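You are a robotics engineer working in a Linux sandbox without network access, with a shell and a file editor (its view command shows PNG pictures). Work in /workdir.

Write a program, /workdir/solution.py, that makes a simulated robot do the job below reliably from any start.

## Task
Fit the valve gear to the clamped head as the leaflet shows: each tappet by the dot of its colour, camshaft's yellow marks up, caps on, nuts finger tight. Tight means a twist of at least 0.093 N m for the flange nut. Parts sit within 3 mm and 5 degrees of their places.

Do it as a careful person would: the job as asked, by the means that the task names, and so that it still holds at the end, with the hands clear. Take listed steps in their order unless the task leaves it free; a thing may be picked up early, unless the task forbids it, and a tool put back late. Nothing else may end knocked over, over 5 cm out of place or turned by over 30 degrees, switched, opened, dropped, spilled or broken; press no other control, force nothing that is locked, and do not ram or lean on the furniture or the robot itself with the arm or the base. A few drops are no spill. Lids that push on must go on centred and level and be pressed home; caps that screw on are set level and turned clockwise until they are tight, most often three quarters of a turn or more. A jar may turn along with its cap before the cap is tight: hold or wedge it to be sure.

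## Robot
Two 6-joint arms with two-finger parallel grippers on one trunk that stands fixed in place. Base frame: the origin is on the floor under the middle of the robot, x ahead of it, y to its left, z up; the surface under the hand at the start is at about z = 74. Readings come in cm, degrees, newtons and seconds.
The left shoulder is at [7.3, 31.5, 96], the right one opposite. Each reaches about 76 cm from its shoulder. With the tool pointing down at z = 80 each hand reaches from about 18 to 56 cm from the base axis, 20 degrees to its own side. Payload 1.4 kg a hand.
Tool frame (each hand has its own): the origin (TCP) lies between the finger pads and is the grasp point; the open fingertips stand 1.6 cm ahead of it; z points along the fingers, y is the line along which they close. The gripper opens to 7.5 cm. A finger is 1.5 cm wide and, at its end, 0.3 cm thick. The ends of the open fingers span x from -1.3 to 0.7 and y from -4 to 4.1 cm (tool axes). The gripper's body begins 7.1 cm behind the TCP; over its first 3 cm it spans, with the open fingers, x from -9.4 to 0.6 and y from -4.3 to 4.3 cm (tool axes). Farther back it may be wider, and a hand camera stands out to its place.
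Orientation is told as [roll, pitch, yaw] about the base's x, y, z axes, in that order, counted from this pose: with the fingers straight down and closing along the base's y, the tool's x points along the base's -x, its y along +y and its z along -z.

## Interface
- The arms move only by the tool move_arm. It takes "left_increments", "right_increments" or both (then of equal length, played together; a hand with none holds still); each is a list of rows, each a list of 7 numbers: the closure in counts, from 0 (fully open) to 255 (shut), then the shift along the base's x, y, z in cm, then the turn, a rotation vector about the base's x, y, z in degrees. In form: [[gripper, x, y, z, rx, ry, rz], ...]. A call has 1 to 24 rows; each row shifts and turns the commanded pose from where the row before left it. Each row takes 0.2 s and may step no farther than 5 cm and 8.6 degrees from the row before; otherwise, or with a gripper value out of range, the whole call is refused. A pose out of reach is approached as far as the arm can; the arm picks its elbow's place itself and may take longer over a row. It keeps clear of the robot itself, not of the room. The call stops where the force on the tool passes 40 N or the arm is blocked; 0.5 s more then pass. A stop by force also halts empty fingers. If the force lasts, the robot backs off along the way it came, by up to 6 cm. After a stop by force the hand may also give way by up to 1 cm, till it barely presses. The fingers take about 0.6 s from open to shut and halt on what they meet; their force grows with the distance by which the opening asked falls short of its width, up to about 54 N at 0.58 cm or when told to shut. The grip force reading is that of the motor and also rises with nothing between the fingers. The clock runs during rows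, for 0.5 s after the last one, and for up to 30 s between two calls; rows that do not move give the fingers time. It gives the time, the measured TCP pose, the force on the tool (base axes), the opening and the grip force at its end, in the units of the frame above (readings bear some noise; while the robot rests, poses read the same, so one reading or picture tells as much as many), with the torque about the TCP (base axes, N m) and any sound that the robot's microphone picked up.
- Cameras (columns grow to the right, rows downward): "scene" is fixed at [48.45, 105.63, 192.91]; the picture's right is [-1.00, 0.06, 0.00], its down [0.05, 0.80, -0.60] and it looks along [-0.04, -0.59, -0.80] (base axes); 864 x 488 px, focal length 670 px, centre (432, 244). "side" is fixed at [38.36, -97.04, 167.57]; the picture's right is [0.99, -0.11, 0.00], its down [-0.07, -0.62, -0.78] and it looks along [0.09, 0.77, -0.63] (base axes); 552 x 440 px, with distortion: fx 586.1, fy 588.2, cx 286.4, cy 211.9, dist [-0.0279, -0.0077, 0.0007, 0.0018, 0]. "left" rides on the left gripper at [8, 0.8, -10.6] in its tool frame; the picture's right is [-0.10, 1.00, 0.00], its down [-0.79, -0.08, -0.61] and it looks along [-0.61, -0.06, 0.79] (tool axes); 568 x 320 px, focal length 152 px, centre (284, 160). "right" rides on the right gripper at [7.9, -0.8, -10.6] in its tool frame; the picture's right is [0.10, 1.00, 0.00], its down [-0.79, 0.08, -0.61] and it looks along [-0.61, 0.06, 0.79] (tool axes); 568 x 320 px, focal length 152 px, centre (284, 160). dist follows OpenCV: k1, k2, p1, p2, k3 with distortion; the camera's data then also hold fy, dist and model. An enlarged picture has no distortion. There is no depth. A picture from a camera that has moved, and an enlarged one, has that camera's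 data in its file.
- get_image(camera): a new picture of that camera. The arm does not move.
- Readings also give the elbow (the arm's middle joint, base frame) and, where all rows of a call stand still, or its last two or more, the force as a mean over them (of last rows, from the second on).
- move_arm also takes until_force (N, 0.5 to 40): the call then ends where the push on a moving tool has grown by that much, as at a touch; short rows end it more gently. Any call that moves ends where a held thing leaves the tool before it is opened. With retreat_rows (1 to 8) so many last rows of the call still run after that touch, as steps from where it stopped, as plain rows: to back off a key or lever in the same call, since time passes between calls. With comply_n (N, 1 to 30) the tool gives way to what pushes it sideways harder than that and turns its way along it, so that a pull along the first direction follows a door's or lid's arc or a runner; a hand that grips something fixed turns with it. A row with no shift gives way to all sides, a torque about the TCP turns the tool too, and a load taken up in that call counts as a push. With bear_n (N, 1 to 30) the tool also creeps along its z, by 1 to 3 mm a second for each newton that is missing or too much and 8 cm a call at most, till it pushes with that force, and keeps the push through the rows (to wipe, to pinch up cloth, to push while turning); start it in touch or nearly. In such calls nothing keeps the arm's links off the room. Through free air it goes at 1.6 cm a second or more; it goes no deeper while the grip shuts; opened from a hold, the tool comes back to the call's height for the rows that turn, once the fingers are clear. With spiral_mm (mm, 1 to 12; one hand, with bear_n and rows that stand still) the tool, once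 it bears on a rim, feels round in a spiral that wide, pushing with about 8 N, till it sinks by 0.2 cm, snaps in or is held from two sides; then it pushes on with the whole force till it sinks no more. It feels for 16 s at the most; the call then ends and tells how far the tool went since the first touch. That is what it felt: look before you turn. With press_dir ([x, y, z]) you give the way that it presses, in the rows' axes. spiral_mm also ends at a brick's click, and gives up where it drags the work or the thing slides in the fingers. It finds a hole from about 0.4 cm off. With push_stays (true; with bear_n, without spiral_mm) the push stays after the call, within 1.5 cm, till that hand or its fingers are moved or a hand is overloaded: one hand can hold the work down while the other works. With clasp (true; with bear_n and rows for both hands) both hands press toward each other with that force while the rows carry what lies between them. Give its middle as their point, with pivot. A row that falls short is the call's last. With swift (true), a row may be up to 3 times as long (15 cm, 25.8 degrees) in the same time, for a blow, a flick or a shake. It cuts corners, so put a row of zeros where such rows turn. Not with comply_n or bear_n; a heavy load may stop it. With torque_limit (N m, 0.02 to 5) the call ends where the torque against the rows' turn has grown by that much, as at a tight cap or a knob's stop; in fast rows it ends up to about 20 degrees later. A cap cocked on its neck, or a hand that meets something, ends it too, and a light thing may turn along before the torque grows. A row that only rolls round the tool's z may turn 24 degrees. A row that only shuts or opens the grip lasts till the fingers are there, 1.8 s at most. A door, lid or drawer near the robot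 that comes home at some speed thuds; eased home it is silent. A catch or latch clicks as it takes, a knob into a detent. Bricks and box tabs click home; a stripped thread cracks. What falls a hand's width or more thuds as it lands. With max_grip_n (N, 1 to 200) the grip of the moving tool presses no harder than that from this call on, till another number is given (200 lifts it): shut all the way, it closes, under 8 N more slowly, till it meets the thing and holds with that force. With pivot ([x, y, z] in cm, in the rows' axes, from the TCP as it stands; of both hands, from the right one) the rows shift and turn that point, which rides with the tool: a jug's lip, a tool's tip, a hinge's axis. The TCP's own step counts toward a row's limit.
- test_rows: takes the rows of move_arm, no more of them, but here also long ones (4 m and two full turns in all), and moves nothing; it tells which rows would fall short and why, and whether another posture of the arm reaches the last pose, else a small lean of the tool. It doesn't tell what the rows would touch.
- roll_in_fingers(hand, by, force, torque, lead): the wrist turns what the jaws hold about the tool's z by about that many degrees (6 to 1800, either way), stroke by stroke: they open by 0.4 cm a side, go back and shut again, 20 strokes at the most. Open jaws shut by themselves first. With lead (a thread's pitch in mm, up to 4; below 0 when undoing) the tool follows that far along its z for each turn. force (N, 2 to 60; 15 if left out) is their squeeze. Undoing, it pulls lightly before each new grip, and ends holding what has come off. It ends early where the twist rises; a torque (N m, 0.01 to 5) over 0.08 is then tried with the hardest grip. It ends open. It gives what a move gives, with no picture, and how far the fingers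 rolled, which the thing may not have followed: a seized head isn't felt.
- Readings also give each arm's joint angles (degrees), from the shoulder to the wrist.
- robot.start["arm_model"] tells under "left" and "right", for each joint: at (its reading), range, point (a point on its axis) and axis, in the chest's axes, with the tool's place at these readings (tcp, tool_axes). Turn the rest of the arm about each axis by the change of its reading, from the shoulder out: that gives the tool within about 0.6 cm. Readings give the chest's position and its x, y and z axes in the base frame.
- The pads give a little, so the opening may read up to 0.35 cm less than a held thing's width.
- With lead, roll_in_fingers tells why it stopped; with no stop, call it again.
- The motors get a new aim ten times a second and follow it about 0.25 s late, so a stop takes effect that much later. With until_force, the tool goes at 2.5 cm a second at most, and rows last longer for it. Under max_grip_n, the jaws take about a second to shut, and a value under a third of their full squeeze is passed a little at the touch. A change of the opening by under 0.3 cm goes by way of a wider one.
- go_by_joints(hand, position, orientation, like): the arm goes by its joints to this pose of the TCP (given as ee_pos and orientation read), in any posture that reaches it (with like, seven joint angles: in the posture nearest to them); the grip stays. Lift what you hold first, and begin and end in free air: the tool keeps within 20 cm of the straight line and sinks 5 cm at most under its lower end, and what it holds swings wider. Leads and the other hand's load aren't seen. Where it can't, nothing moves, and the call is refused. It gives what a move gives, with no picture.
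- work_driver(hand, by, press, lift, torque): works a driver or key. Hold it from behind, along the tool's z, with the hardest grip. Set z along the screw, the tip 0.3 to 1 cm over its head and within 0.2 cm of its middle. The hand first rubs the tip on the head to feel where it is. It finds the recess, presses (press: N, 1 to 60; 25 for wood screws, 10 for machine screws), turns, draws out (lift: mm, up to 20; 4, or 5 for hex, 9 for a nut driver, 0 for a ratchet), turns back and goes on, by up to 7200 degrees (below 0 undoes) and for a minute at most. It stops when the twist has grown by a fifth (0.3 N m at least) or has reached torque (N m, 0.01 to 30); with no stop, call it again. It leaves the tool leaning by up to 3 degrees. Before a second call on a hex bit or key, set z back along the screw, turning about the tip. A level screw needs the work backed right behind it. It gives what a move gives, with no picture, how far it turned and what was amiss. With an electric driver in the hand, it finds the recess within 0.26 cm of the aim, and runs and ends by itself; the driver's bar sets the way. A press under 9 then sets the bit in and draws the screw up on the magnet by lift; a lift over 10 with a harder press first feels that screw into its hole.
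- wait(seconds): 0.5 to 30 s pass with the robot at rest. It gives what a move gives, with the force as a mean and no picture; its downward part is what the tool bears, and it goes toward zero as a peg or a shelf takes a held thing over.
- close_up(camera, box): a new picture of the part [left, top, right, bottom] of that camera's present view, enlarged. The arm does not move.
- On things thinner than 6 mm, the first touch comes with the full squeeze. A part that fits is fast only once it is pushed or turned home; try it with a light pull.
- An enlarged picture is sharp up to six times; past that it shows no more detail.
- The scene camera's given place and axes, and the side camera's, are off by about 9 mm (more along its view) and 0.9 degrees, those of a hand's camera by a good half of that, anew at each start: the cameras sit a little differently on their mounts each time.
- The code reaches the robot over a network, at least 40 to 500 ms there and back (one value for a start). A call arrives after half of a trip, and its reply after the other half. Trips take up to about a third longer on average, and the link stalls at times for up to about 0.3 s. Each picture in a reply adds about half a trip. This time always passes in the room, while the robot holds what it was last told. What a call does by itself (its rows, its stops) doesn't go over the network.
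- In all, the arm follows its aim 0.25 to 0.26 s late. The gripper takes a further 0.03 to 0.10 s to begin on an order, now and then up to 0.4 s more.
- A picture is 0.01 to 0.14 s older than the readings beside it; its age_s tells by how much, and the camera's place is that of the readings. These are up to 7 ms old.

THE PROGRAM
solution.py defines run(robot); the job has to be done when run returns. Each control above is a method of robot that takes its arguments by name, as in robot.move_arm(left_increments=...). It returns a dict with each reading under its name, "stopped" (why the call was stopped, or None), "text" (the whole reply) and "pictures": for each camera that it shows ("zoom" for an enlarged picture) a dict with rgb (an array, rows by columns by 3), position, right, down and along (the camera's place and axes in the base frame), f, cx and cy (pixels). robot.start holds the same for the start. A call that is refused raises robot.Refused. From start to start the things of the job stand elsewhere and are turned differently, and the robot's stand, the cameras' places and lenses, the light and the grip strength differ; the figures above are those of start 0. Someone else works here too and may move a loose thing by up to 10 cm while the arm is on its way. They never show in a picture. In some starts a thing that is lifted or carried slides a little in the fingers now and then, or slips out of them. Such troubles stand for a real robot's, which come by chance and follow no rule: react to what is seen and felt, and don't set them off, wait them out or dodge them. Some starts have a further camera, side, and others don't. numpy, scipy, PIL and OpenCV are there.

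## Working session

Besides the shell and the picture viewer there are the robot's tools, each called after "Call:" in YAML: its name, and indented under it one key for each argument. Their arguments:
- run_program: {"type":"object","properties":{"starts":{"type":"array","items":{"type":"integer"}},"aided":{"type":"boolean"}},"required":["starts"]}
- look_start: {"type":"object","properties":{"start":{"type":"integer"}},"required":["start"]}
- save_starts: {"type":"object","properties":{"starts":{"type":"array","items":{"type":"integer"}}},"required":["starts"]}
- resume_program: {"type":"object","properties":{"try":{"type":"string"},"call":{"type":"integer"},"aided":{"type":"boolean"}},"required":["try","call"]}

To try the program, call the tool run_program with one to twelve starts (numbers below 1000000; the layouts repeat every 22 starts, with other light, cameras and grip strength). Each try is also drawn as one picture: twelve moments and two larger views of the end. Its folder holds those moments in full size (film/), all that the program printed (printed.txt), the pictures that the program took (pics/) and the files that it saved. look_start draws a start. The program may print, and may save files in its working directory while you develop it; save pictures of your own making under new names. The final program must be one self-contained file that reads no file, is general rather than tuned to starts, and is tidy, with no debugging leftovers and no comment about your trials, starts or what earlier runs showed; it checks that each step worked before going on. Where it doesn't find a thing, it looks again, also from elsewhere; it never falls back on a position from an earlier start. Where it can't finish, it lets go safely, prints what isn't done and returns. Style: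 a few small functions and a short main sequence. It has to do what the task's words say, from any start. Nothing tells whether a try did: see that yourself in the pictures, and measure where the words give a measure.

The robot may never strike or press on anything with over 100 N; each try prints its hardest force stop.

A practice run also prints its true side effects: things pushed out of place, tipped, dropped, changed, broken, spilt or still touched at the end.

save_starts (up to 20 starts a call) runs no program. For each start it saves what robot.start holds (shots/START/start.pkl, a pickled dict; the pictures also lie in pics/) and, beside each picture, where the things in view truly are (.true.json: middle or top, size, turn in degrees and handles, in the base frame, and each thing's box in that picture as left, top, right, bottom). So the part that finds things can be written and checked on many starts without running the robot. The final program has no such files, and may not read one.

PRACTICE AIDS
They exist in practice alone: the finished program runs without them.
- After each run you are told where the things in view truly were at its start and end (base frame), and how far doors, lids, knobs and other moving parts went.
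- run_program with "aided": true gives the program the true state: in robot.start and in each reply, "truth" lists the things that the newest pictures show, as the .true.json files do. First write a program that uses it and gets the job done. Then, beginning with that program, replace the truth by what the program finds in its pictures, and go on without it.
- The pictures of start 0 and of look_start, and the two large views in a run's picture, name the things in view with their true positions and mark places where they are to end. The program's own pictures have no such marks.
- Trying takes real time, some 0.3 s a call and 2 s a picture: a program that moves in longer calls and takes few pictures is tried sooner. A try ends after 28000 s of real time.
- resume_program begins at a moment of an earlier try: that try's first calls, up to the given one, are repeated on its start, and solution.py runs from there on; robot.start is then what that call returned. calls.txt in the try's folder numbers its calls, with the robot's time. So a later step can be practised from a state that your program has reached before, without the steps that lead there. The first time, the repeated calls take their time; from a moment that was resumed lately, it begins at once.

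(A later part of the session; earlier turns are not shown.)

```bash
cd /workdir; cat src/d_arm.py src/e_find.py
```

```text
# ---------------------------------------------------------------- an arm with its hand and camera

FULL_OPENING = 7.5
BITE = np.array([-0.1, 0, 1.0])
ERROR_SLACK = np.array([[3, 3, 1, 1, 1, 1], [1, 1, 1, 4, 3, 3], [0.02, 0.02, 0.02, 0.06, 0.12, 0.02],
                        [0.1, 0.1, 0.1, 0.3, 0.3, 0.3]])  # of stand, joint zeros, sag per cm of lever, and hand
FRICTION_LAG = np.array([0.15, 0.28, 0.15, 0.17, 0.2, 0.2])
SIGHT_SLACK = np.array([0.06, 0.06, 0.06, 0.15, 0.15, 0.15])


class Mishap(Exception):
    """A step that didn't work."""


def close_up(robot, camera, lens, points, widest=1.0):
    """An enlarged picture round these points. The lens is a whole view of that camera, put in its present place."""
    pixels = np.clip(lens.project(points), 0, lens.size)
    size = lens.size * np.clip((np.ptp(pixels, axis=0) / lens.size).max(), 1 / 6, widest)
    corner = np.clip((pixels.min(0) + pixels.max(0) - size) / 2, 0, lens.size - size)
    return View(robot.close_up(camera=camera, box=[*corner.tolist(), *(corner + size).tolist()])["pictures"]["zoom"])


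class Arm:
    """Moves one hand in the world frame. Each look at the deck teaches it how its readings differ from the truth."""

    def __init__(self, robot, side):
        self.robot, self.side, self.stand = robot, side, pose(SHOULDERS[side])
        self.part, self.held, self.parked = None, None, False
        self.errors, self.trim, self.sights = np.zeros((4, 6)), np.zeros(6), []
        self.note(robot.start)
        self.closure, self.load, self.aim, self.lead = 0, 0.0, self.joints, np.zeros(6)
        self.lens = View(robot.start["pictures"][side])
        self.mount = self.told_mount = inv(pose(SHOULDERS[side]) @ links(self.joints)[-1]) @ self.lens.frame

    def note(self, reply):
        rotation = Rotation.from_euler("xyz", reply[self.side + "_orientation"], degrees=True).as_matrix()
        self.joints = joints_for(pose(np.array(reply[self.side + "_ee_pos"]) - SHOULDERS[self.side], rotation) @ DOWN)
        self.opening, self.stopped = reply[self.side + "_opening"], reply.get("stopped")
        self.force = np.array(reply[self.side + "_force"])

    # ---- where the tool truly is

    def modelled(self, joints, errors):
        stand, zeros, sag, hand = errors.reshape(4, 6)
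        return self.stand @ frame_of(stand) @ links(joints + zeros + sag * torques(joints, HAND_MIDDLE, Z))[-1] @ frame_of(hand)

    def tools_at(self, joints):
        """The tool's true frames at these readings: the model, trimmed near the place of the latest look."""
        latest = self.sights[-1][0] if self.sights else self.joints
        nearness = np.exp(-(((joints - latest) / (15, 20, 30, 40, 40, 120)) ** 2).sum(-1, keepdims=True))
        return self.modelled(joints, self.errors) @ frame_of(nearness * self.trim)

    def joints_at(self, tools):
        """The readings at which the tool truly has these frames."""
        to_shoulder = inv(self.stand @ frame_of(self.errors[0]))
        joints = ideal = joints_for(to_shoulder @ tools)
        for _ in range(2):
            joints = joints + ideal - joints_for(to_shoulder @ self.tools_at(joints))
        return joints

    @property
    def tool(self):
        return self.tools_at(self.joints)

    def learn(self, view):
        """Fits the model anew to all views that the deck has placed."""
        self.sights.append((self.joints, view.frame))
        joints, cameras = map(np.array, zip(*self.sights))
        from_seen = self.mount @ inv(cameras)

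        def misses(errors):
            off = step_of(from_seen @ self.modelled(joints, errors)) / SIGHT_SLACK
            return np.r_[off.ravel(), errors / ERROR_SLACK.ravel()]

        self.errors = least_squares(misses, self.errors.ravel(), x_scale=ERROR_SLACK.ravel(), max_nfev=3).x.reshape(4, 6)
        self.trim = step_of(inv(self.modelled(self.joints, self.errors)) @ view.frame @ inv(self.mount))

    # ---- looking

    def aim_lens(self):
        self.lens.frame = self.tool @ self.mount
        self.lens.screens = [(hand_shape(round(self.opening, 1)), self.tool)]

    def look(self, points, screens=(), widest=1.0):
        """A close-up of these points."""
        self.aim_lens()
        view = close_up(self.robot, self.side, self.lens, points, widest)
        self.joints = joints_for(pose(-SHOULDERS[self.side]) @ view.frame @ inv(self.told_mount))
        self.aim_lens()
        view.frame, view.screens = self.lens.frame, self.lens.screens + list(screens)
        return view

    def sight_deck(self, screens=(), doubt=0.4):
        """Corrects the model by a look at the deck. Returns that view, or None if too little of the deck shows."""
        self.aim_lens()
        self.lens.screens += screens
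        marks = np.vstack([DOTS, BOLT_HOLES])
        marks = marks[self.lens.shows(marks + 0.15 * Z) & (angle_between(self.lens.eye - marks, Z) < 68)]
        if len(marks) < 5:
            return None
        nearest = marks[np.argsort(norm(marks - self.tool[:3, 3], axis=1))[:20 if doubt > 1 else 12]]
        view = self.look(np.vstack([nearest + (1 + doubt) * way for way in (X, -X, Y, -Y)]), screens, 0.7)
        if not place_view(view, doubt):
            return None
        self.learn(view)
        return view

    def find_fingers(self):
        """Corrects the camera's mount by the fingers' outlines. Tells how well they matched."""
        sights = []
        for opening in (FULL_OPENING, 4.6, 2.2):
            self.set_opening(opening)
            view = self.look(carry(self.tool, block((-1, 1), (-5.6, 5.6), (-1, 2.5))))
            view.frame, view.screens = self.mount, []
            sights.append((view, finger_outline(self.opening)))
        steps = combinations(*[spread(1.35, 0.15)] * 3, [0], [0], [0])
        tool, match = fit_shape(sights, np.eye(4), [0.7] * 3 + [0.3] * 3, steps=steps, cell=0.15)
        self.mount = inv(tool) @ self.mount
        return match

    # ---- moving

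    def play(self, aims, **how):
        """Sends the motors through these joint angles, one a row. Tells whether they ran to the end."""
        tools = links(np.vstack([self.aim, aims]))[-1]
        rows = np.c_[np.full(len(aims), self.closure), np.diff(tools[:, :3, 3], axis=0), turn_of(tools[1:] @ inv(tools[:-1]))]
        for first in range(0, len(rows), 24):
            try:
                self.note(self.robot.move_arm(**{self.side + "_increments": rows[first:first + 24].tolist()}, **how))
            except self.robot.Refused as refusal:
                self.stopped = str(refusal)
            if self.stopped:
                self.aim = self.joints + self.bend(self.joints, 0 * Z)
                return False
        self.aim = aims[-1]
        return True

    def bend(self, joints, push):
        """How far the aim must lie beyond the joints to bear the load and to push with this force."""
        return torques(joints, BITE, self.load * Z + push) / STIFFNESS

    def follow(self, route, pace, push=None, rest=2, **how):
        """Goes through a list of joint readings at up to pace cm a row, more slowly near both ends.

        A move in touch with something has a push, if only a zero one. After a free one, what it missed is learnt.
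        """
        corners = np.vstack([self.joints, route])
        fine = np.vstack([*np.linspace(corners[:-1], corners[1:], 8, endpoint=False, axis=1), corners[-1]])
        tools = links(fine)[-1]
        shifts, turns = gap(tools[:-1], tools[1:])
        from_end = np.minimum(shifts.cumsum(), shifts.sum() - shifts.cumsum())
        clock = np.r_[0, np.maximum(shifts / np.minimum(pace, 1 + 0.5 * from_end), turns / 7).cumsum()]
        ticks = np.linspace(0, clock[-1], int(clock[-1]) + 3)
        path = np.stack([np.interp(ticks, clock, joint) for joint in fine.T], 1)
        leads = [self.lead]
        for step in np.diff(path, axis=0):
            leads.append(np.clip(leads[-1] + 3 * step, -FRICTION_LAG, FRICTION_LAG))
        aims = path + leads + self.bend(path, 0 * Z if push is None else push)
        aims += np.maximum(1 - np.arange(len(aims)) / min(len(aims) - 1, 4), 0)[:, None] * (self.aim - aims[0])
        self.lead = leads[-1]
        done = self.play(np.vstack([aims[1:]] + [aims[-1]] * rest), **how)
        if done and push is None:
            self.aim = self.aim + 0.7 * (self.joints - path[-1])
        return done

    def move(self, *tools, pace=1.0, **how):
        return self.follow(self.joints_at(np.array(tools)), pace, **how)

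    def glide(self, tool, within, lift=raised):
        """Comes down to the frame in shrinking steps, each of which takes out what the last one missed."""
        up = (lift(tool, 1) - tool)[:3, 3]
        for attempt in range(4):
            if attempt:
                self.move(lift(tool, 0.5))
            for _ in range(7):
                height = (self.tool - tool)[:3, 3] @ up
                wanted = max(0.55 * height - 0.12, 0)
                if height < 0.08:
                    break
                if not self.move(lift(tool, wanted)) or (self.tool - tool)[:3, 3] @ up > wanted + 0.9:
                    raise Mishap("something was in the hand's way")
            if norm(np.cross((self.tool - tool)[:3, 3], up)) < within * (1 + attempt / 3) and height > -0.12:
                break

    def set_opening(self, opening, **how):
        self.closure = int(round(255 * np.clip(1 - opening / FULL_OPENING, 0, 1)))
        return self.play(self.aim[None], **how)


# ---------------------------------------------------------------- kinds of parts

def holds_at(low, tilts=np.arange(-20, 51, 5.0)):
    """Tool frames that bite on the z axis with the fingertips at the height low, tilted about the way they close."""
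    frames = turned(-np.outer(tilts, Y)) @ DOWN @ pose(-BITE)
    return raised(frames, low - carry(frames, FINGERTIP)[..., 2].min(1))


def yaws(angles):
    return turned(np.outer(angles, Z))


def shaft_holds(rolls, tilts):
    """Holds across the camshaft's middle journal, from either end, with the fingers midway between the lobes."""
    holds = pose(np.outer(0.04 * (tilts - 25), X)) @ holds_at(-0.65, tilts)
    return np.vstack([turned(roll * Y) @ turned(end * Z) @ holds for roll in rolls for end in (-90, 90)])


class Kind:
    """What the job needs to know about one kind of part.

    It looks the same after each of its turns. It can be fitted in its firm holds; the others only serve to bring it
    to a better place. mouth is its height over its seat where it begins to go in, let_go where it may be let go,
    and ease how far the fingers open then.
    """

    def __init__(self, name, count, shape, width, height, period, firm, mouth, let_go, ease=0.65, others=(), weight=0.0):
        self.name, self.count, self.shape, self.weight, self.height = name, count, shape, weight, height
        self.width, self.span, self.eased = width, width + 1.4, width + ease
        self.period, self.turns = period, yaws(np.arange(0, 360, period))
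        self.holds, self.firm = np.vstack([*firm, *others]), sum(map(len, firm))
        self.mouth, self.let_go = mouth, let_go


BLACK, SILVER = (Kind(colour + " tappet", 4, TAPPET, 3.1, 2.6, 10, [holds_at(1.4)], mouth=1.7, let_go=0.6)
                 for colour in ("black", "silver"))
CAPS = Kind("cap", 3, CAP, 1.8, 2.0, 180, [pose(x * X) @ holds_at(0.8) for x in spread(2.6, 1.3)], mouth=2.95, let_go=1.4)
NUTS = Kind("nut", 6, NUT, 1.3, 1.34, 60, [holds_at(0.55)], mouth=0.95, let_go=0, ease=1.4)
SHAFT = Kind("camshaft", 1, CAMSHAFT, 2.4, 1.19, 360, [shaft_holds([0], np.arange(10, 36, 5))], mouth=2.4, let_go=0.8, ease=0.35,
             others=[shaft_holds(range(15, 360, 15), np.array([15, 25, 35]))], weight=12.8)
KINDS = (BLACK, SILVER, SHAFT, CAPS, NUTS)


# ---------------------------------------------------------------- finding things

def find_head(views):
    """The head's place in the base frame, by the two green strips on its deck, or None."""
    xs, ys = np.arange(20, 80, 0.5), np.arange(-60, 60, 0.5)
    across, along = np.meshgrid(spread(4, 0.5), spread(21, 0.5), indexing="ij")
    strips = ((np.abs(across) < 0.9) & (np.abs(along) > 1.2) & (np.abs(along) < 18)).astype(np.float32)
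    found = []
    for view in views:
        green = (greenness(view.plan(xs, ys, BENCH_IN_BASE + DECK)) > 0.18).astype(np.float32)
        at, score = peak(cv2.filter2D(green, -1, (strips - strips.mean()) / strips.sum()))
        if score > 0.15:
            found.append((xs[0] + 0.5 * at[0] - DOTS[0, 0], ys[0] + 0.5 * at[1], BENCH_IN_BASE))
    return np.median(found, axis=0) if found else None


def find_leaflet(views):
    """The frame of the leaflet, which stands behind the head."""
    guess = pose(18 * X)
    steps = combinations(spread(10, 1), spread(16, 1), [0], [0], [0], spread(24, 3))
    sights = [(view, LEAFLET) for view in views]
    frame = guess @ frame_of(search_shape(sights, guess, steps, 1.0, guess))
    return fit_shape(sights, frame, [2, 2, 0, 0, 0, 4], cell=1.0)[0]


def dot_shades(view):
    """How bright each dot is against the green strip beside it; not a number where the view doesn't show both."""
    beside = DOTS + np.outer(np.tile((1.3, -1.3), 4), Y)
    dots, strips = view.colours(view.project(np.array([DOTS, beside])))
    return np.where(view.shows(DOTS + 0.15 * Z) & (greenness(strips) > 0.15), dots[:, 1] / strips[:, 1], np.nan)


def outline(view, things, swell=0.0):
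    """Which pixels show any of these shapes with their frames, grown by swell."""
    mask = np.zeros(view.rgb.shape[:2], np.uint8)
    for shape, frame in things:
        for corners, _ in shape.pieces:
            corners = carry(frame, corners)
            hull = cv2.convexHull(np.clip(view.project(corners), -9999, 9999).astype(np.int32))
            cv2.fillConvexPoly(mask, hull, 1)
            cv2.polylines(mask, [hull], True, 1, int(min(2 * swell / view.pixel_at(corners), 60)) + 1)
    return mask > 0


def bench_and_brass(view):
    """Which pixels have the bench's blue, and which the yellow of the nuts and the camshaft's marks."""
    red, _, blue = cv2.split(cv2.GaussianBlur(view.rgb, (0, 0), 1.2))
    blueness = (blue - red) / (blue + red + 30)
    bench = np.median(blueness[blueness >= min(max(0.06, 0.7 * np.percentile(blueness, 85)), blueness.max())])
    return blueness > 0.6 * bench, blueness < bench - 0.37


def tappet_kind(view, frame):
    """A tappet's top may glare and its side mirrors the bench, so its darkest and brightest spots are taken together."""
    own = view.rgb[outline(view, [(TAPPET, frame)]) & ~outline(view, view.screens, 0.2), 1]
    if not len(own):
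        return None
    shade = np.sqrt(np.percentile(own, (10, 90)).prod()) / np.median(view.rgb[bench_and_brass(view)[0], 1])
    return BLACK if shade < 0.58 else SILVER


def identify(view, blob, kinds, blobs, covered):
    """The kind and frame of the part that shows as this blob, one of the blobs that a mask holds, or None."""
    lengthwise = np.linalg.eigh(np.cov(view.at_height(blob, 1.7)[:, :2].T))[1][:, 1]
    best, least = None, 0.55
    for kind in kinds:
        guess = pose(view.at_height(blob.mean(0), 0.7 * kind.height) * (1, 1, 0),
                     turn(np.degrees(np.arctan2(*lengthwise[::-1])) * Z))
        reach, swivel = 0.6 * kind.height, 24 * (kind.shape is not TAPPET)
        steps = combinations(*[spread(reach, reach / 6)] * 2, [0], [0], [0], spread(swivel, 6))
        frame, match = fit_shape([(view, kind.shape)], guess, [1, 1, 0, 0, 0, swivel], steps=steps, cell=reach / 6)
        points = carry(frame, kind.shape.points)
        if match > least and view.holds(view.project(points), 0).mean() > 0.9 and view.shows(points).mean() > 0.5:
            inside, near, around = (outline(view, [(kind.shape, frame)], swell) for swell in (0, 0.25, 0.8))
            around &= ~near & ~covered
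            if blobs[inside].mean() > 0.25 and blobs[around].sum() < 0.3 * around.sum():
                best, least = (kind is SILVER and tappet_kind(view, frame) or kind, frame), match
    return best


def spot_parts(view):
    """The kinds and frames of the small parts that stand on the bench and aren't among the view's screens."""
    (bench, brass), covered = bench_and_brass(view), outline(view, view.screens, 0.4)
    for kinds, blobs in (([NUTS], brass), ([SILVER, CAPS], ~bench & ~brass & ~covered)):
        blobs = cv2.morphologyEx(blobs.astype(np.uint8), cv2.MORPH_OPEN, np.ones((3, 3)))
        _, labels, boxes, middles = cv2.connectedComponentsWithStats(blobs)
        for label, place in enumerate(view.at_height(middles, 1.0)):
            pixel = view.pixel_at(place)
            clear = label and pixel < 0.16 and angle_between(view.eye - place, Z) < 62 and (np.abs(place[:2]) < (34, 66)).all()
            if clear and 0.3 < boxes[label, 4] * (pixel / kinds[0].height) ** 2 < 6:
                found = identify(view, np.argwhere(labels == label)[:, ::-1], kinds, blobs, covered)
                if found:
                    yield found


def yellow_marks(view, frame):
    """For each mark that a camshaft at this frame would show to the view, whether it is yellow there."""
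    marks = carry(frame, np.mean(YELLOW_MARKS, axis=1) + 0.1 * Z)
    shown = view.shows(marks) & ~CAMSHAFT.hides(frame, view.eye, marks, 0) & (angle_between(view.eye - marks, frame[:3, 2]) < 65)
    brass = cv2.dilate(bench_and_brass(view)[1].astype(np.uint8), np.ones((5, 5)))
    return (view.colours(view.project(marks)[None], brass)[0] > 0)[shown]


def row_of_lobes(view, axes):
    """Of these frames, shifted along their y, the one at which the picture is dark like the row of lobes."""
    ys = spread(32, 0.25)
    lobes = (np.abs(spread(17.5, 0.25)[:, None] - BORES).min(1) < 0.65).astype(np.float32)
    shades = np.where(outline(view, view.screens), np.log(120), view.shades[0][..., 0])
    rows = sum(view.colours(view.project(carry(axes, block([x], ys, [0.5]))), shades) for x in (-0.5, 0.5))
    scores = cv2.filter2D(rows, -1, (lobes.mean() - lobes)[None]) * (np.abs(ys) < 15)
    best, along = np.unravel_index(scores.argmax(), scores.shape)
    return axes[best] @ pose(ys[along] * Y)


def find_camshaft(view):
    """The camshaft's frame, on its rest or in front of the head, or None."""
    steps = combinations(spread(0.9, 0.3), spread(0.9, 0.3), [0], [0], [0], spread(2, 1))
    on_bench = frame_of(combinations(spread(10, 0.5) - 19, [0], [2], [0], [0], spread(30, 1.5)))
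    for axis in (pose(REST_MIDDLE + ON_REST * Z), row_of_lobes(view, on_bench)):
        if view.shows(carry(axis, block([0], (-22, -20, 20, 22), [1]))).all():
            fits = [fit_shape([(view, CAMSHAFT)], axis @ turned(end * Z) @ turned(roll * Y), [1, 1, 0.3, 1, 15, 2], axis, steps, 0.3)
                    for end in (0, 180) for roll in range(0, 360, 45)]
            scores = [match + (np.where(yellow_marks(view, frame), 0.04, -0.1).sum() if match > 0.55 else 0) for frame, match in fits]
            if max(scores) > 0.72:
                return fits[np.argmax(scores)][0]
    return None
```

```bash
cd /workdir; cat src/f_plan.py src/g_bench.py
```

```text
# ---------------------------------------------------------------- room for the hand

ROOM_ENOUGH, BARRED = 2.5, 1000
ARCHES = [np.zeros(6)] + [size * np.array([0, -1, elbow, wrist, 0, 0])
                          for size in (8, 16, 28) for elbow, wrist in ((0, 0), (0.9, 0.1), (0.4, 0.6))]


@lru_cache
def hand_points(opening):
    """Points spread over the fingers, the palm, the wrist and the camera, in the tool frame."""
    points = [combinations(np.linspace(-9.4, 0.6, 6), np.linspace(-4.5, 4.5, 5), (-6, -10)),
              combinations((7.3, 8.9, 10.5), (-2.3, 0, 2.3), (-10.7, -13.9)), combinations((2.5, 5), (-1, 1), [-12]),
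              lathed((4.5, -14), (4.5, -19), (4.5, -24), centre=(-CRANK, 0), sides=8)]
    for z in (1.6, 1.1, 0.6, 0, -0.6, -1.2, -1.8, -2.4, -3.1, -3.8, -4.6):
        back, thickness = (np.interp(-z, -FINGER_PROFILE[:, 0], FINGER_PROFILE[:, i]) for i in (1, 2))
        ys = np.array([-thickness, 0, 0, thickness]) + np.array([-1, -1, 1, 1]) * opening / 2
        points.append(combinations(np.linspace(back, FINGER_FRONT, min(int(-back / 0.7) + 3, 8)), ys, [z]))
    return np.vstack(points)


def room_around(points, obstacles):
    """How far each set of points is from the nearest obstacle. Nothing is reached from below."""
    flat = points.reshape(-1, 3)
    room = np.minimum(4 * flat[:, 2], ROOM_ENOUGH)
    for shape, frame in obstacles:
        boxes = [carry(frame, corners) for corners, _ in shape.pieces]
        about = np.flatnonzero(within_reach_of(np.vstack(boxes), flat))
        for corners, (_, planes) in zip(boxes, shape.pieces):
            near, planes = about[within_reach_of(corners, flat[about])], planes @ inv(frame)
            planes = planes[planes[:, 2] > -0.1]
            beside = np.maximum(corners.min(0) - flat[near], flat[near] - corners.max(0))[:, :2].max(1)
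            room[near] = np.minimum(room[near], np.maximum((flat[near] @ planes[:, :3].T + planes[:, 3]).max(1), beside))
    return room.reshape(points.shape[:-1]).min(-1)


def within_reach_of(corners, points):
    low, high = corners.min(0) - ROOM_ENOUGH, corners.max(0) + ROOM_ENOUGH
    x, y, z = points.T
    return (x > low[0]) & (x < high[0]) & (y > low[1]) & (y < high[1]) & (z < high[2])


def joint_margin(joints):
    return np.minimum(joints - JOINT_RANGE[0], JOINT_RANGE[1] - joints).min(-1)


def hidden(eyes, points, obstacles):
    """Which points the head or the robot's trunk hides from these eyes."""
    return np.any([shape.hides(frame, eyes, points, 0) for shape, frame in obstacles if shape in (HEAD, TRUNK)], axis=0)


def strain(arm, tools, opening, rise, obstacles, watched):
    """How awkward each tool frame is for the arm to come down to from rise above it; BARRED or more where it can't.

    It counts against a frame if the watched point is hidden from the hand's camera.
    """
    flat = tools.reshape(-1, 4, 4)
    costs, lean = np.full(len(flat), np.inf), angle_between(flat[:, :3, 2], -Z)
    near = np.flatnonzero((lean < 62) & (joint_margin(joints_for(inv(arm.stand @ frame_of(arm.errors[0])) @ flat)) > -10))
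    for some in np.array_split(near, len(near) // 200 + 1) if len(near) else ():
        margin = joint_margin(arm.joints_at(np.stack([flat[some], raised(flat[some], rise)]))).min(0)
        room = room_around(carry(flat[some], hand_points(opening)), obstacles)
        eyes = (flat[some] @ arm.mount)[:, :3, 3]
        blind = hidden(eyes, np.broadcast_to(watched, eyes.shape), obstacles)
        cost = np.exp(-margin / 12) * 1.5 + 0.25 / np.maximum(room, 0.1) + (lean[some] / 45) ** 2 + 3 * blind
        lack = np.maximum(0.1 - room, 0) + np.maximum(-margin, 0) / 10
        costs[some] = np.where(lack > 0, BARRED * (1 + lack), cost)
    return costs.reshape(tools.shape[:-2])


def vantages(arm, target, swing, height):
    """Tool frames, the most upright first, from which the hand's camera sees the target in front of the fingers."""
    x, y, _ = target - arm.stand[:3, 3]
    tools = turned((np.degrees(np.arctan2(y, x)) + swing) * Z) @ holds_at(0, (5, 10, 0, 15, 20, 25, 30, -10, 35, 40, -20))
    tools[:, :3, 3] = 0
    eyes, rays = (tools @ arm.mount)[:, :3, 3], tools[:, :3, :3] @ unit(Z - 0.25 * X)
    tools[:, :3, 3] = target - eyes - rays * (target[2] - height - eyes[:, 2:]) / rays[:, 2:]
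    return tools[joint_margin(arm.joints_at(tools)) > 4]


def route_to(arm, goal, points, obstacles):
    """Joint readings that lead up, across and down to the goal and keep these points of the tool clear. Or None."""
    ends = np.array([arm.tool, goal])
    end_rooms = room_around(carry(ends, points), obstacles)

    def clear(joints, wanted):
        """Whether the way through these readings has the wanted room. Near its ends it needs less."""
        if joint_margin(joints[1:]).min() < min(joint_margin(joints[0]), 0) - 2:
            return False
        tools = arm.tools_at(joints)
        away = norm(tools[:, None, :3, 3] - ends[:, :3, 3], axis=-1)
        need = (end_rooms - 0.4 * np.abs(end_rooms) - 0.02 + 0.12 * np.maximum(away - 8, 0)).min(1)
        return (room_around(carry(tools, points), obstacles) > np.minimum(need, wanted)).all()

    def legs_from(tool, wanted):
        inward = unit((arm.stand[:3, 3] - tool[:3, 3]) * (1, 1, 0))
        yield arm.joints_at(tool[None])
        for height in (3, 6, 10, 16):
            rises = np.linspace(0, height, height // 2 + 2)[:, None]
            for back, nod in ((0, 0), (0, 2), (0.4, 0), (0.4, 2), (1, 0), (-0.5, 1)):
                nods = turn(nod * np.maximum(rises - 2, 0) * np.cross(Z, inward))
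                leg = arm.joints_at(pose(tool[:3, 3] + rises * (Z + back * inward), nods @ tool[:3, :3]))
                if clear(leg, wanted):
                    yield leg
                    break

    for wanted in (ROOM_ENOUGH - 0.3, 1.0):
        ways = product(legs_from(ends[0], wanted), legs_from(goal, wanted), ARCHES)
        for up, down, arch in sorted(ways, key=lambda way: len(way[0]) + len(way[1]) + norm(way[2]) / 3):
            shares = np.linspace(0, 1, 4 * int((np.abs(up[-1] - down[-1]) + 2 * np.abs(arch)).max() / 8 + 1) + 1)[:, None]
            across = up[-1] + shares * (down[-1] - up[-1]) + np.sin(np.pi * shares) * arch
            if clear(across[::4], wanted) and clear(across, wanted):
                return np.vstack([up[1:], across[4::4], down[-2::-1] if len(down) > 1 else down[:0]])
    return None


# ---------------------------------------------------------------- the bench and what is on it

PARKED = {"left": pose((24, 52, 100)) @ DOWN, "right": pose((24, -52, 100)) @ DOWN}
TILES = combinations((-14, 14), (-24, 24, -48, 48, 0), [0])
TILE, FRONT = block((-15, 15), (-14, 14), (0, 2)), block((-28, -12), (-33, 33), (0, 6))


class Part:
    def __init__(self, kind, frame):
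        self.kind, self.frame, self.fitted = kind, frame, False


class Bench:
    """The arms, the fixed cameras, and all that is known of the things round them."""

    def __init__(self, robot):
        self.robot, self.arms = robot, [Arm(robot, side) for side in SHOULDERS]
        self.head, self.leaflet, self.lenses = np.zeros(3), pose(10 * X), {}
        self.parts, self.phantoms, self.last_seen, self.changed = [], [], np.array([-14.0, 0, 0]), True

    def things(self, *but):
        """The shapes and frames of all that stands round the hands, but for these parts."""
        return ([(HEAD, np.eye(4)), (REST, pose(REST_MIDDLE)), (LEAFLET_STAND, self.leaflet), (TRUNK, pose(-self.head))]
                + [(part.kind.shape, part.frame) for part in self.parts if part not in but])

    def loose(self, kind):
        return [part for part in self.parts if part.kind is kind and not part.fitted]

    def forget(self, part):
        self.parts.remove(part)
        self.last_seen, self.changed = part.frame[:3, 3], True

    # ---- moving about

    def travel(self, arm, goal):
        """Takes the hand and what it holds to this frame, with the other arm out of the way."""
        for other in self.arms:
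            if other is not arm:
                self.park(other)
        self.take(arm, goal)

    def take(self, arm, goal):
        points = hand_points(round(arm.opening, 1))
        if arm.part:
            points = np.vstack([points, carry(arm.held, arm.part.kind.shape.points[::7])])
        route = route_to(arm, goal, points, self.things(arm.part))
        if route is None:
            raise Mishap("there was no free way")
        arm.parked = False
        if not arm.follow(route, 2 if arm.load else 4, rest=3):
            raise Mishap("the arm was stopped on its way")

    def park(self, arm):
        if not arm.parked:
            self.take(arm, pose(-self.head) @ PARKED[arm.side])
            arm.parked = True

    def go_and_see(self, arm, target, swing, height):
        """Takes the hand to where its camera sees the target. Tells whether it could."""
        for tool in vantages(arm, target, swing, height):
            if room_around(carry(tool, hand_points(FULL_OPENING)), self.things()) > 2:
                with suppress(Mishap):
                    self.travel(arm, tool)
                    return arm.set_opening(FULL_OPENING)
        return False

    # ---- setting up

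    def locate_head(self):
        """Parks the arms and makes the head the world's origin."""
        for arm in self.arms:
            arm.move(raised(arm.tool, BENCH_IN_BASE + 27 - arm.tool[2, 3]), PARKED[arm.side], pace=4)
        head = find_head([View(picture) for picture in self.robot.start["pictures"].values()])
        if head is None:
            head = find_head([View(self.robot.get_image(camera=name)["pictures"][name]) for name in self.robot.start["pictures"]])
        if head is None:
            raise Mishap("the head wasn't found")
        self.head = head
        for arm in self.arms:
            arm.stand, arm.parked = pose(-head) @ arm.stand, True

    def fixed_view(self, name, points):
        view = close_up(self.robot, name, self.lenses[name], points)
        view.frame, view.screens = self.lenses[name].frame, [(HEAD, np.eye(4))]
        return view

    def place_cameras(self):
        """Places the fixed cameras by the deck, and returns their views of it."""
        views = []
        for name in self.robot.start["pictures"].keys() - SHOULDERS.keys():
            self.lenses[name] = lens = View(self.robot.start["pictures"][name])
            lens.frame = pose(-self.head) @ lens.frame
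            view = self.fixed_view(name, block((-10, 10), (-24, 24), [DECK]))
            if place_view(view, 4):
                lens.frame = view.frame
                views.append(view)
            else:
                del self.lenses[name]
        return views

    def calibrate(self, arm):
        """Teaches an arm where its fingers and the head truly are, and returns its views of the deck."""
        if not any(arm.find_fingers() > 0.6 for _ in range(2)):
            raise Mishap(f"the {arm.side} camera didn't show its fingers")
        views, side = [], np.sign(SHOULDERS[arm.side][1])
        for y, swing, height in ((8, 0, 25), (12, -35, 22), (12, 35, 22), (16, -70, 20), (0, 0, 21), (14, 0, 19), (4, 20, 24)):
            if len(views) < 5 and self.go_and_see(arm, np.array([0, side * y, DECK]), side * swing, height):
                view = arm.sight_deck([(HEAD, np.eye(4))], max(6 / 2.5 ** len(views), 0.6))
                views += [view] if view else []
        if len(views) < 2:
            raise Mishap(f"the {arm.side} camera didn't find the deck")
        return views

    def set_up(self):
        """Gets to know the head, the arms and the leaflet. Returns the kind of tappet that each dot asks for."""
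        self.locate_head()
        behind = block((8, 45), (-33, 33), (0, 27))
        decks = self.place_cameras()
        leaflets = [self.fixed_view(name, behind) for name in self.lenses]
        for arm in self.arms:
            decks += self.calibrate(arm)
            leaflets.append(arm.look(behind, [(HEAD, np.eye(4))]))
        self.leaflet = find_leaflet(leaflets)
        shades = np.ma.median(np.ma.masked_invalid([dot_shades(view) for view in decks]), axis=0)
        if shades.mask.any() or (shades < 0.65).sum() != BLACK.count:
            raise Mishap("the dots couldn't be read")
        return [BLACK if shade < 0.65 else SILVER for shade in shades]

    # ---- looking for the parts

    def views_of(self, areas):
        """Views of these areas: first by the fixed cameras, then by the hands from more and more sides."""
        for name, lens in sorted(self.lenses.items()):
            for area in areas:
                if lens.holds(lens.project(area.mean(0)), -20):
                    for arm in self.arms:
                        self.park(arm)
                    yield self.fixed_view(name, area)
        for swing, nearness in product((0, -50, 50), (0, 1)):
            for area in areas:
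                arm = sorted(self.arms, key=lambda arm: norm(arm.stand[:3, 3] - area.mean(0)))[nearness]
                if self.go_and_see(arm, area.mean(0), swing, 27):
                    yield arm.look(area)

    def look_for_camshaft(self):
        for view in self.views_of([FRONT]):
            view.screens = view.screens + [thing for thing in self.things() if thing[0] is not REST]
            frame = find_camshaft(view)
            if frame is not None:
                self.parts.append(Part(SHAFT, frame))
                return

    def look_for_small_parts(self):
        """Looks over the bench, nearest to where a part was last seen first, till none is missing."""
        for view in self.views_of([tile + TILE for tile in TILES[np.argsort(norm(TILES - self.last_seen, axis=1))]]):
            small = [part for part in self.parts if part.kind is not SHAFT and not part.fitted]
            view.screens = view.screens + self.things(*small)
            for kind, frame in spot_parts(view):
                if all(norm(frame[:3, 3] - place) > 1 for place in self.phantoms):
                    self.parts = [part for part in self.parts if part not in small or gap(part.frame, frame)[0] > 1.6]
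                    self.parts.append(Part(kind, frame))
            if not set(self.missing()) - {SHAFT}:
                return

    def missing(self):
        return [kind for kind in KINDS if sum(part.kind is kind for part in self.parts) < kind.count]

    def survey(self, kind):
        """Looks for the missing parts, if one has just gone missing or none of this kind is at hand."""
        if not self.loose(kind) and not self.changed:
            self.phantoms = []
        if self.changed or not self.loose(kind):
            if SHAFT in self.missing():
                self.look_for_camshaft()
            if set(self.missing()) - {SHAFT}:
                self.look_for_small_parts()
        self.changed = False
        if not self.loose(kind):
            raise Mishap("none was found")


# ---------------------------------------------------------------- choosing hands, holds and stopovers

HOVER = 3.8
EASY, HOP = 6.0, 4.0
STROKES = {60: 2.5, 120: 0.6, 180: 0.0}  # what it costs to screw a nut on in strokes of so many degrees


class Seat:
    """The place where a part is to end. Its landmark is a shape with its frame that can be seen right there."""

    def __init__(self, kind, position, landmark=None):
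        self.kind, self.frame, self.landmark = kind, pose(position), landmark
        self.name = f"{kind.name} at x = {position[0]:g}, y = {position[1]:g}"


def stopovers(kind):
    """The frames at which a part can be put down on its way."""
    if kind is SHAFT:
        places = [(*REST_MIDDLE[:2], ON_REST, end, roll) for end in (0, 180) for roll in range(0, 360, 15)]
        places += [(x, side * y, 2, end, roll) for x, y in ((-23, 25), (-11, 32)) for side in (-1, 1)
                   for end in (0, 180) for roll in range(0, 360, 90)]
        return np.array([pose(place[:3], turn(place[3] * Z) @ turn(place[4] * Y)) for place in places])
    places = np.vstack([block((-20, -11, -2), (-37, -29, 29, 37), [0]), block([-23], (-18, -6, 6, 18), [0]),
                        block((-17, -12), (-18, 18), [0]), block(REST_MIDDLE[:1], (-4, 4), [REST_PLATE])])
    on_deck = pose(block([-4.1 if kind.shape is TAPPET else -4.6], (-13, -6, 6, 13), [DECK]), turn(90 * Z))
    return np.vstack([(pose(places)[:, None] @ yaws((0, 45, 90, 135) if kind is CAPS else [0])).reshape(-1, 4, 4), on_deck])


class Errand:
    """Finds the easiest way to bring a part to the seat. Whim blurs the costs, so that other ways get their turn."""

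    def __init__(self, bench, seat, whim):
        self.bench, self.seat, self.kind, self.whim = bench, seat, seat.kind, whim
        loose = bench.loose(seat.kind)
        self.parts = [part for part in loose if gap(part.frame, seat.frame)[0] < 3.5] or loose
        self.around = bench.things(*self.parts[:len(self.parts) == 1])

    def blurred(self, costs):
        return costs + self.whim * np.random.random(np.shape(costs))

    def at_place(self, arm, frame, holds, obstacles):
        """The costs of taking or leaving a part that stands free at this frame, with each of these holds."""
        return strain(arm, frame @ holds, self.kind.span, HOVER, obstacles, carry(frame, 0.5 * Z))

    def at_seat(self, arm, holds):
        """The costs, by way and hold, of fitting a part, and for each way the length of a stroke and the part's frame."""
        kind, seat = self.kind, self.seat
        frames = seat.frame @ (yaws(np.arange(0, 360, 10)) if kind is NUTS else kind.turns)
        costs = strain(arm, raised(frames, kind.let_go)[:, None] @ holds, kind.eased, kind.mouth - kind.let_go + 2,
                       self.bench.things(*self.parts), carry(seat.frame, (kind.mouth + 0.5) * Z))
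        if kind is not NUTS:
            return costs, list(product([0], frames))
        swept = [np.max([np.roll(costs, k, 0) for k in range(arc // 10 + 1)], 0) + extra for arc, extra in STROKES.items()]
        return np.vstack(swept), list(product(STROKES, frames))

    @cached_property
    def direct(self):
        """The costs, by arm and hold, of going straight to the seat."""
        costs = [self.at_seat(arm, self.kind.holds[:self.kind.firm])[0].min(0) for arm in self.bench.arms]
        return np.pad(costs, ((0, 0), (0, len(self.kind.holds) - self.kind.firm)), constant_values=np.inf)

    @cached_property
    def onward(self):
        """The free stopovers, the cost of going on from each, and the least cost of going on by arm and hold."""
        kind, movable = self.kind, self.around[2:]
        spots = [spot for spot in stopovers(kind) if room_around(carry(spot, kind.shape.points[::5]) + Z / 2, movable) > 0.4]
        holds = kind.turns[::len(kind.turns) // 10 + 1, None] @ kind.holds
        stops = np.reshape([[self.at_place(arm, spot, holds, self.around).min(0) for arm in self.bench.arms] for spot in spots],
                           (-1, *self.direct.shape))
        with_hold = self.direct
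        for _ in range(3):
            from_spot = (stops + with_hold).min((1, 2)) + HOP
            with_hold = np.minimum(with_hold, (stops + from_spot[:, None, None]).min(0, initial=np.inf))
        return spots, from_spot, with_hold

    def askew_grip(self, arm, part):
        """Searches the leaning, twisted and shallow holds on a small part. Returns the least cost and its hold."""
        kind, length = self.kind, max(self.kind.shape.points[:, 0].max() - 1.5, 0) * 1.3
        bounds = np.array([(-length, -180, -40, -20, 0.5), (length, 180, 40, 55, 0.55 * kind.height)])
        tries = np.random.uniform(*bounds, (8000, 5))
        for scatter in (0.08, 0.04, 0.02, 0.01, 0):
            along, yaw, lean, tilt, overlap = tries.T
            rim = pose(np.outer(np.sign(lean) * kind.width / 2, Y))
            holds = (pose(np.outer(along, X) + kind.height * Z) @ yaws(yaw) @ rim @ turned(np.outer(lean, X)) @ inv(rim)
                     @ holds_at(-overlap, tilt))
            twist = (yaw + kind.period / 2) % kind.period - kind.period / 2
            costs = self.at_place(arm, part.frame, holds, self.bench.things()) + (lean / 20) ** 2 + (twist / 20) ** 2 + 1 / overlap
            best = tries[np.argsort(costs)[:12]]
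            tries = np.vstack([best, np.random.normal(best.repeat(40, 0), scatter * np.ptp(bounds, axis=0)).clip(*bounds)])
        return costs.min(), holds[costs.argmin()]

    def first_grip(self):
        """The arm, the part and the tool's frame on that part to begin with, and whether that hold is firm."""
        kind, arms, holds = self.kind, self.bench.arms, self.kind.turns[:, None] @ self.kind.holds
        costs = np.array([[self.at_place(arm, part.frame, holds, self.bench.things(part)) for arm in arms] for part in self.parts])
        easy = (costs + self.direct[:, None]).min() < EASY
        costs = self.blurred(costs + (self.direct if easy else self.onward[2])[:, None])
        part, arm, way, hold = np.unravel_index(costs.argmin(), costs.shape)
        choices = [(costs.min(), arms[arm], self.parts[part], holds[way, hold], hold < kind.firm)]
        if kind is not SHAFT and costs.min() > 2 * EASY + HOP:
            for arm, part in product(arms, self.parts):
                cost, hold = self.askew_grip(arm, part)
                choices.append((self.blurred(cost) + self.onward[1].min(initial=np.inf), arm, part, hold, False))
        cost, *choice = min(choices, key=lambda choice: choice[0])
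        if cost >= BARRED:
            raise Mishap("no hand could reach one")
        return choice

    def way_to_seat(self, arm):
        """The length of a stroke and the frame in which the held part is best fitted, or None if it can't be so."""
        costs, ways = self.at_seat(arm, inv(arm.held)[None])
        return ways[self.blurred(costs).argmin()] if costs.min() < BARRED else None

    def best_stopover(self, arm):
        spots, from_spot, _ = self.onward
        costs = np.array([self.at_place(arm, spot, self.kind.turns @ inv(arm.held), self.around) + min(rest, 99)
                          for spot, rest in zip(spots, from_spot)])
        if costs.min(initial=np.inf) >= BARRED:
            raise Mishap("there was no place to put it down")
        spot, way = np.unravel_index(self.blurred(costs).argmin(), costs.shape)
        return spots[spot] @ self.kind.turns[way]
```

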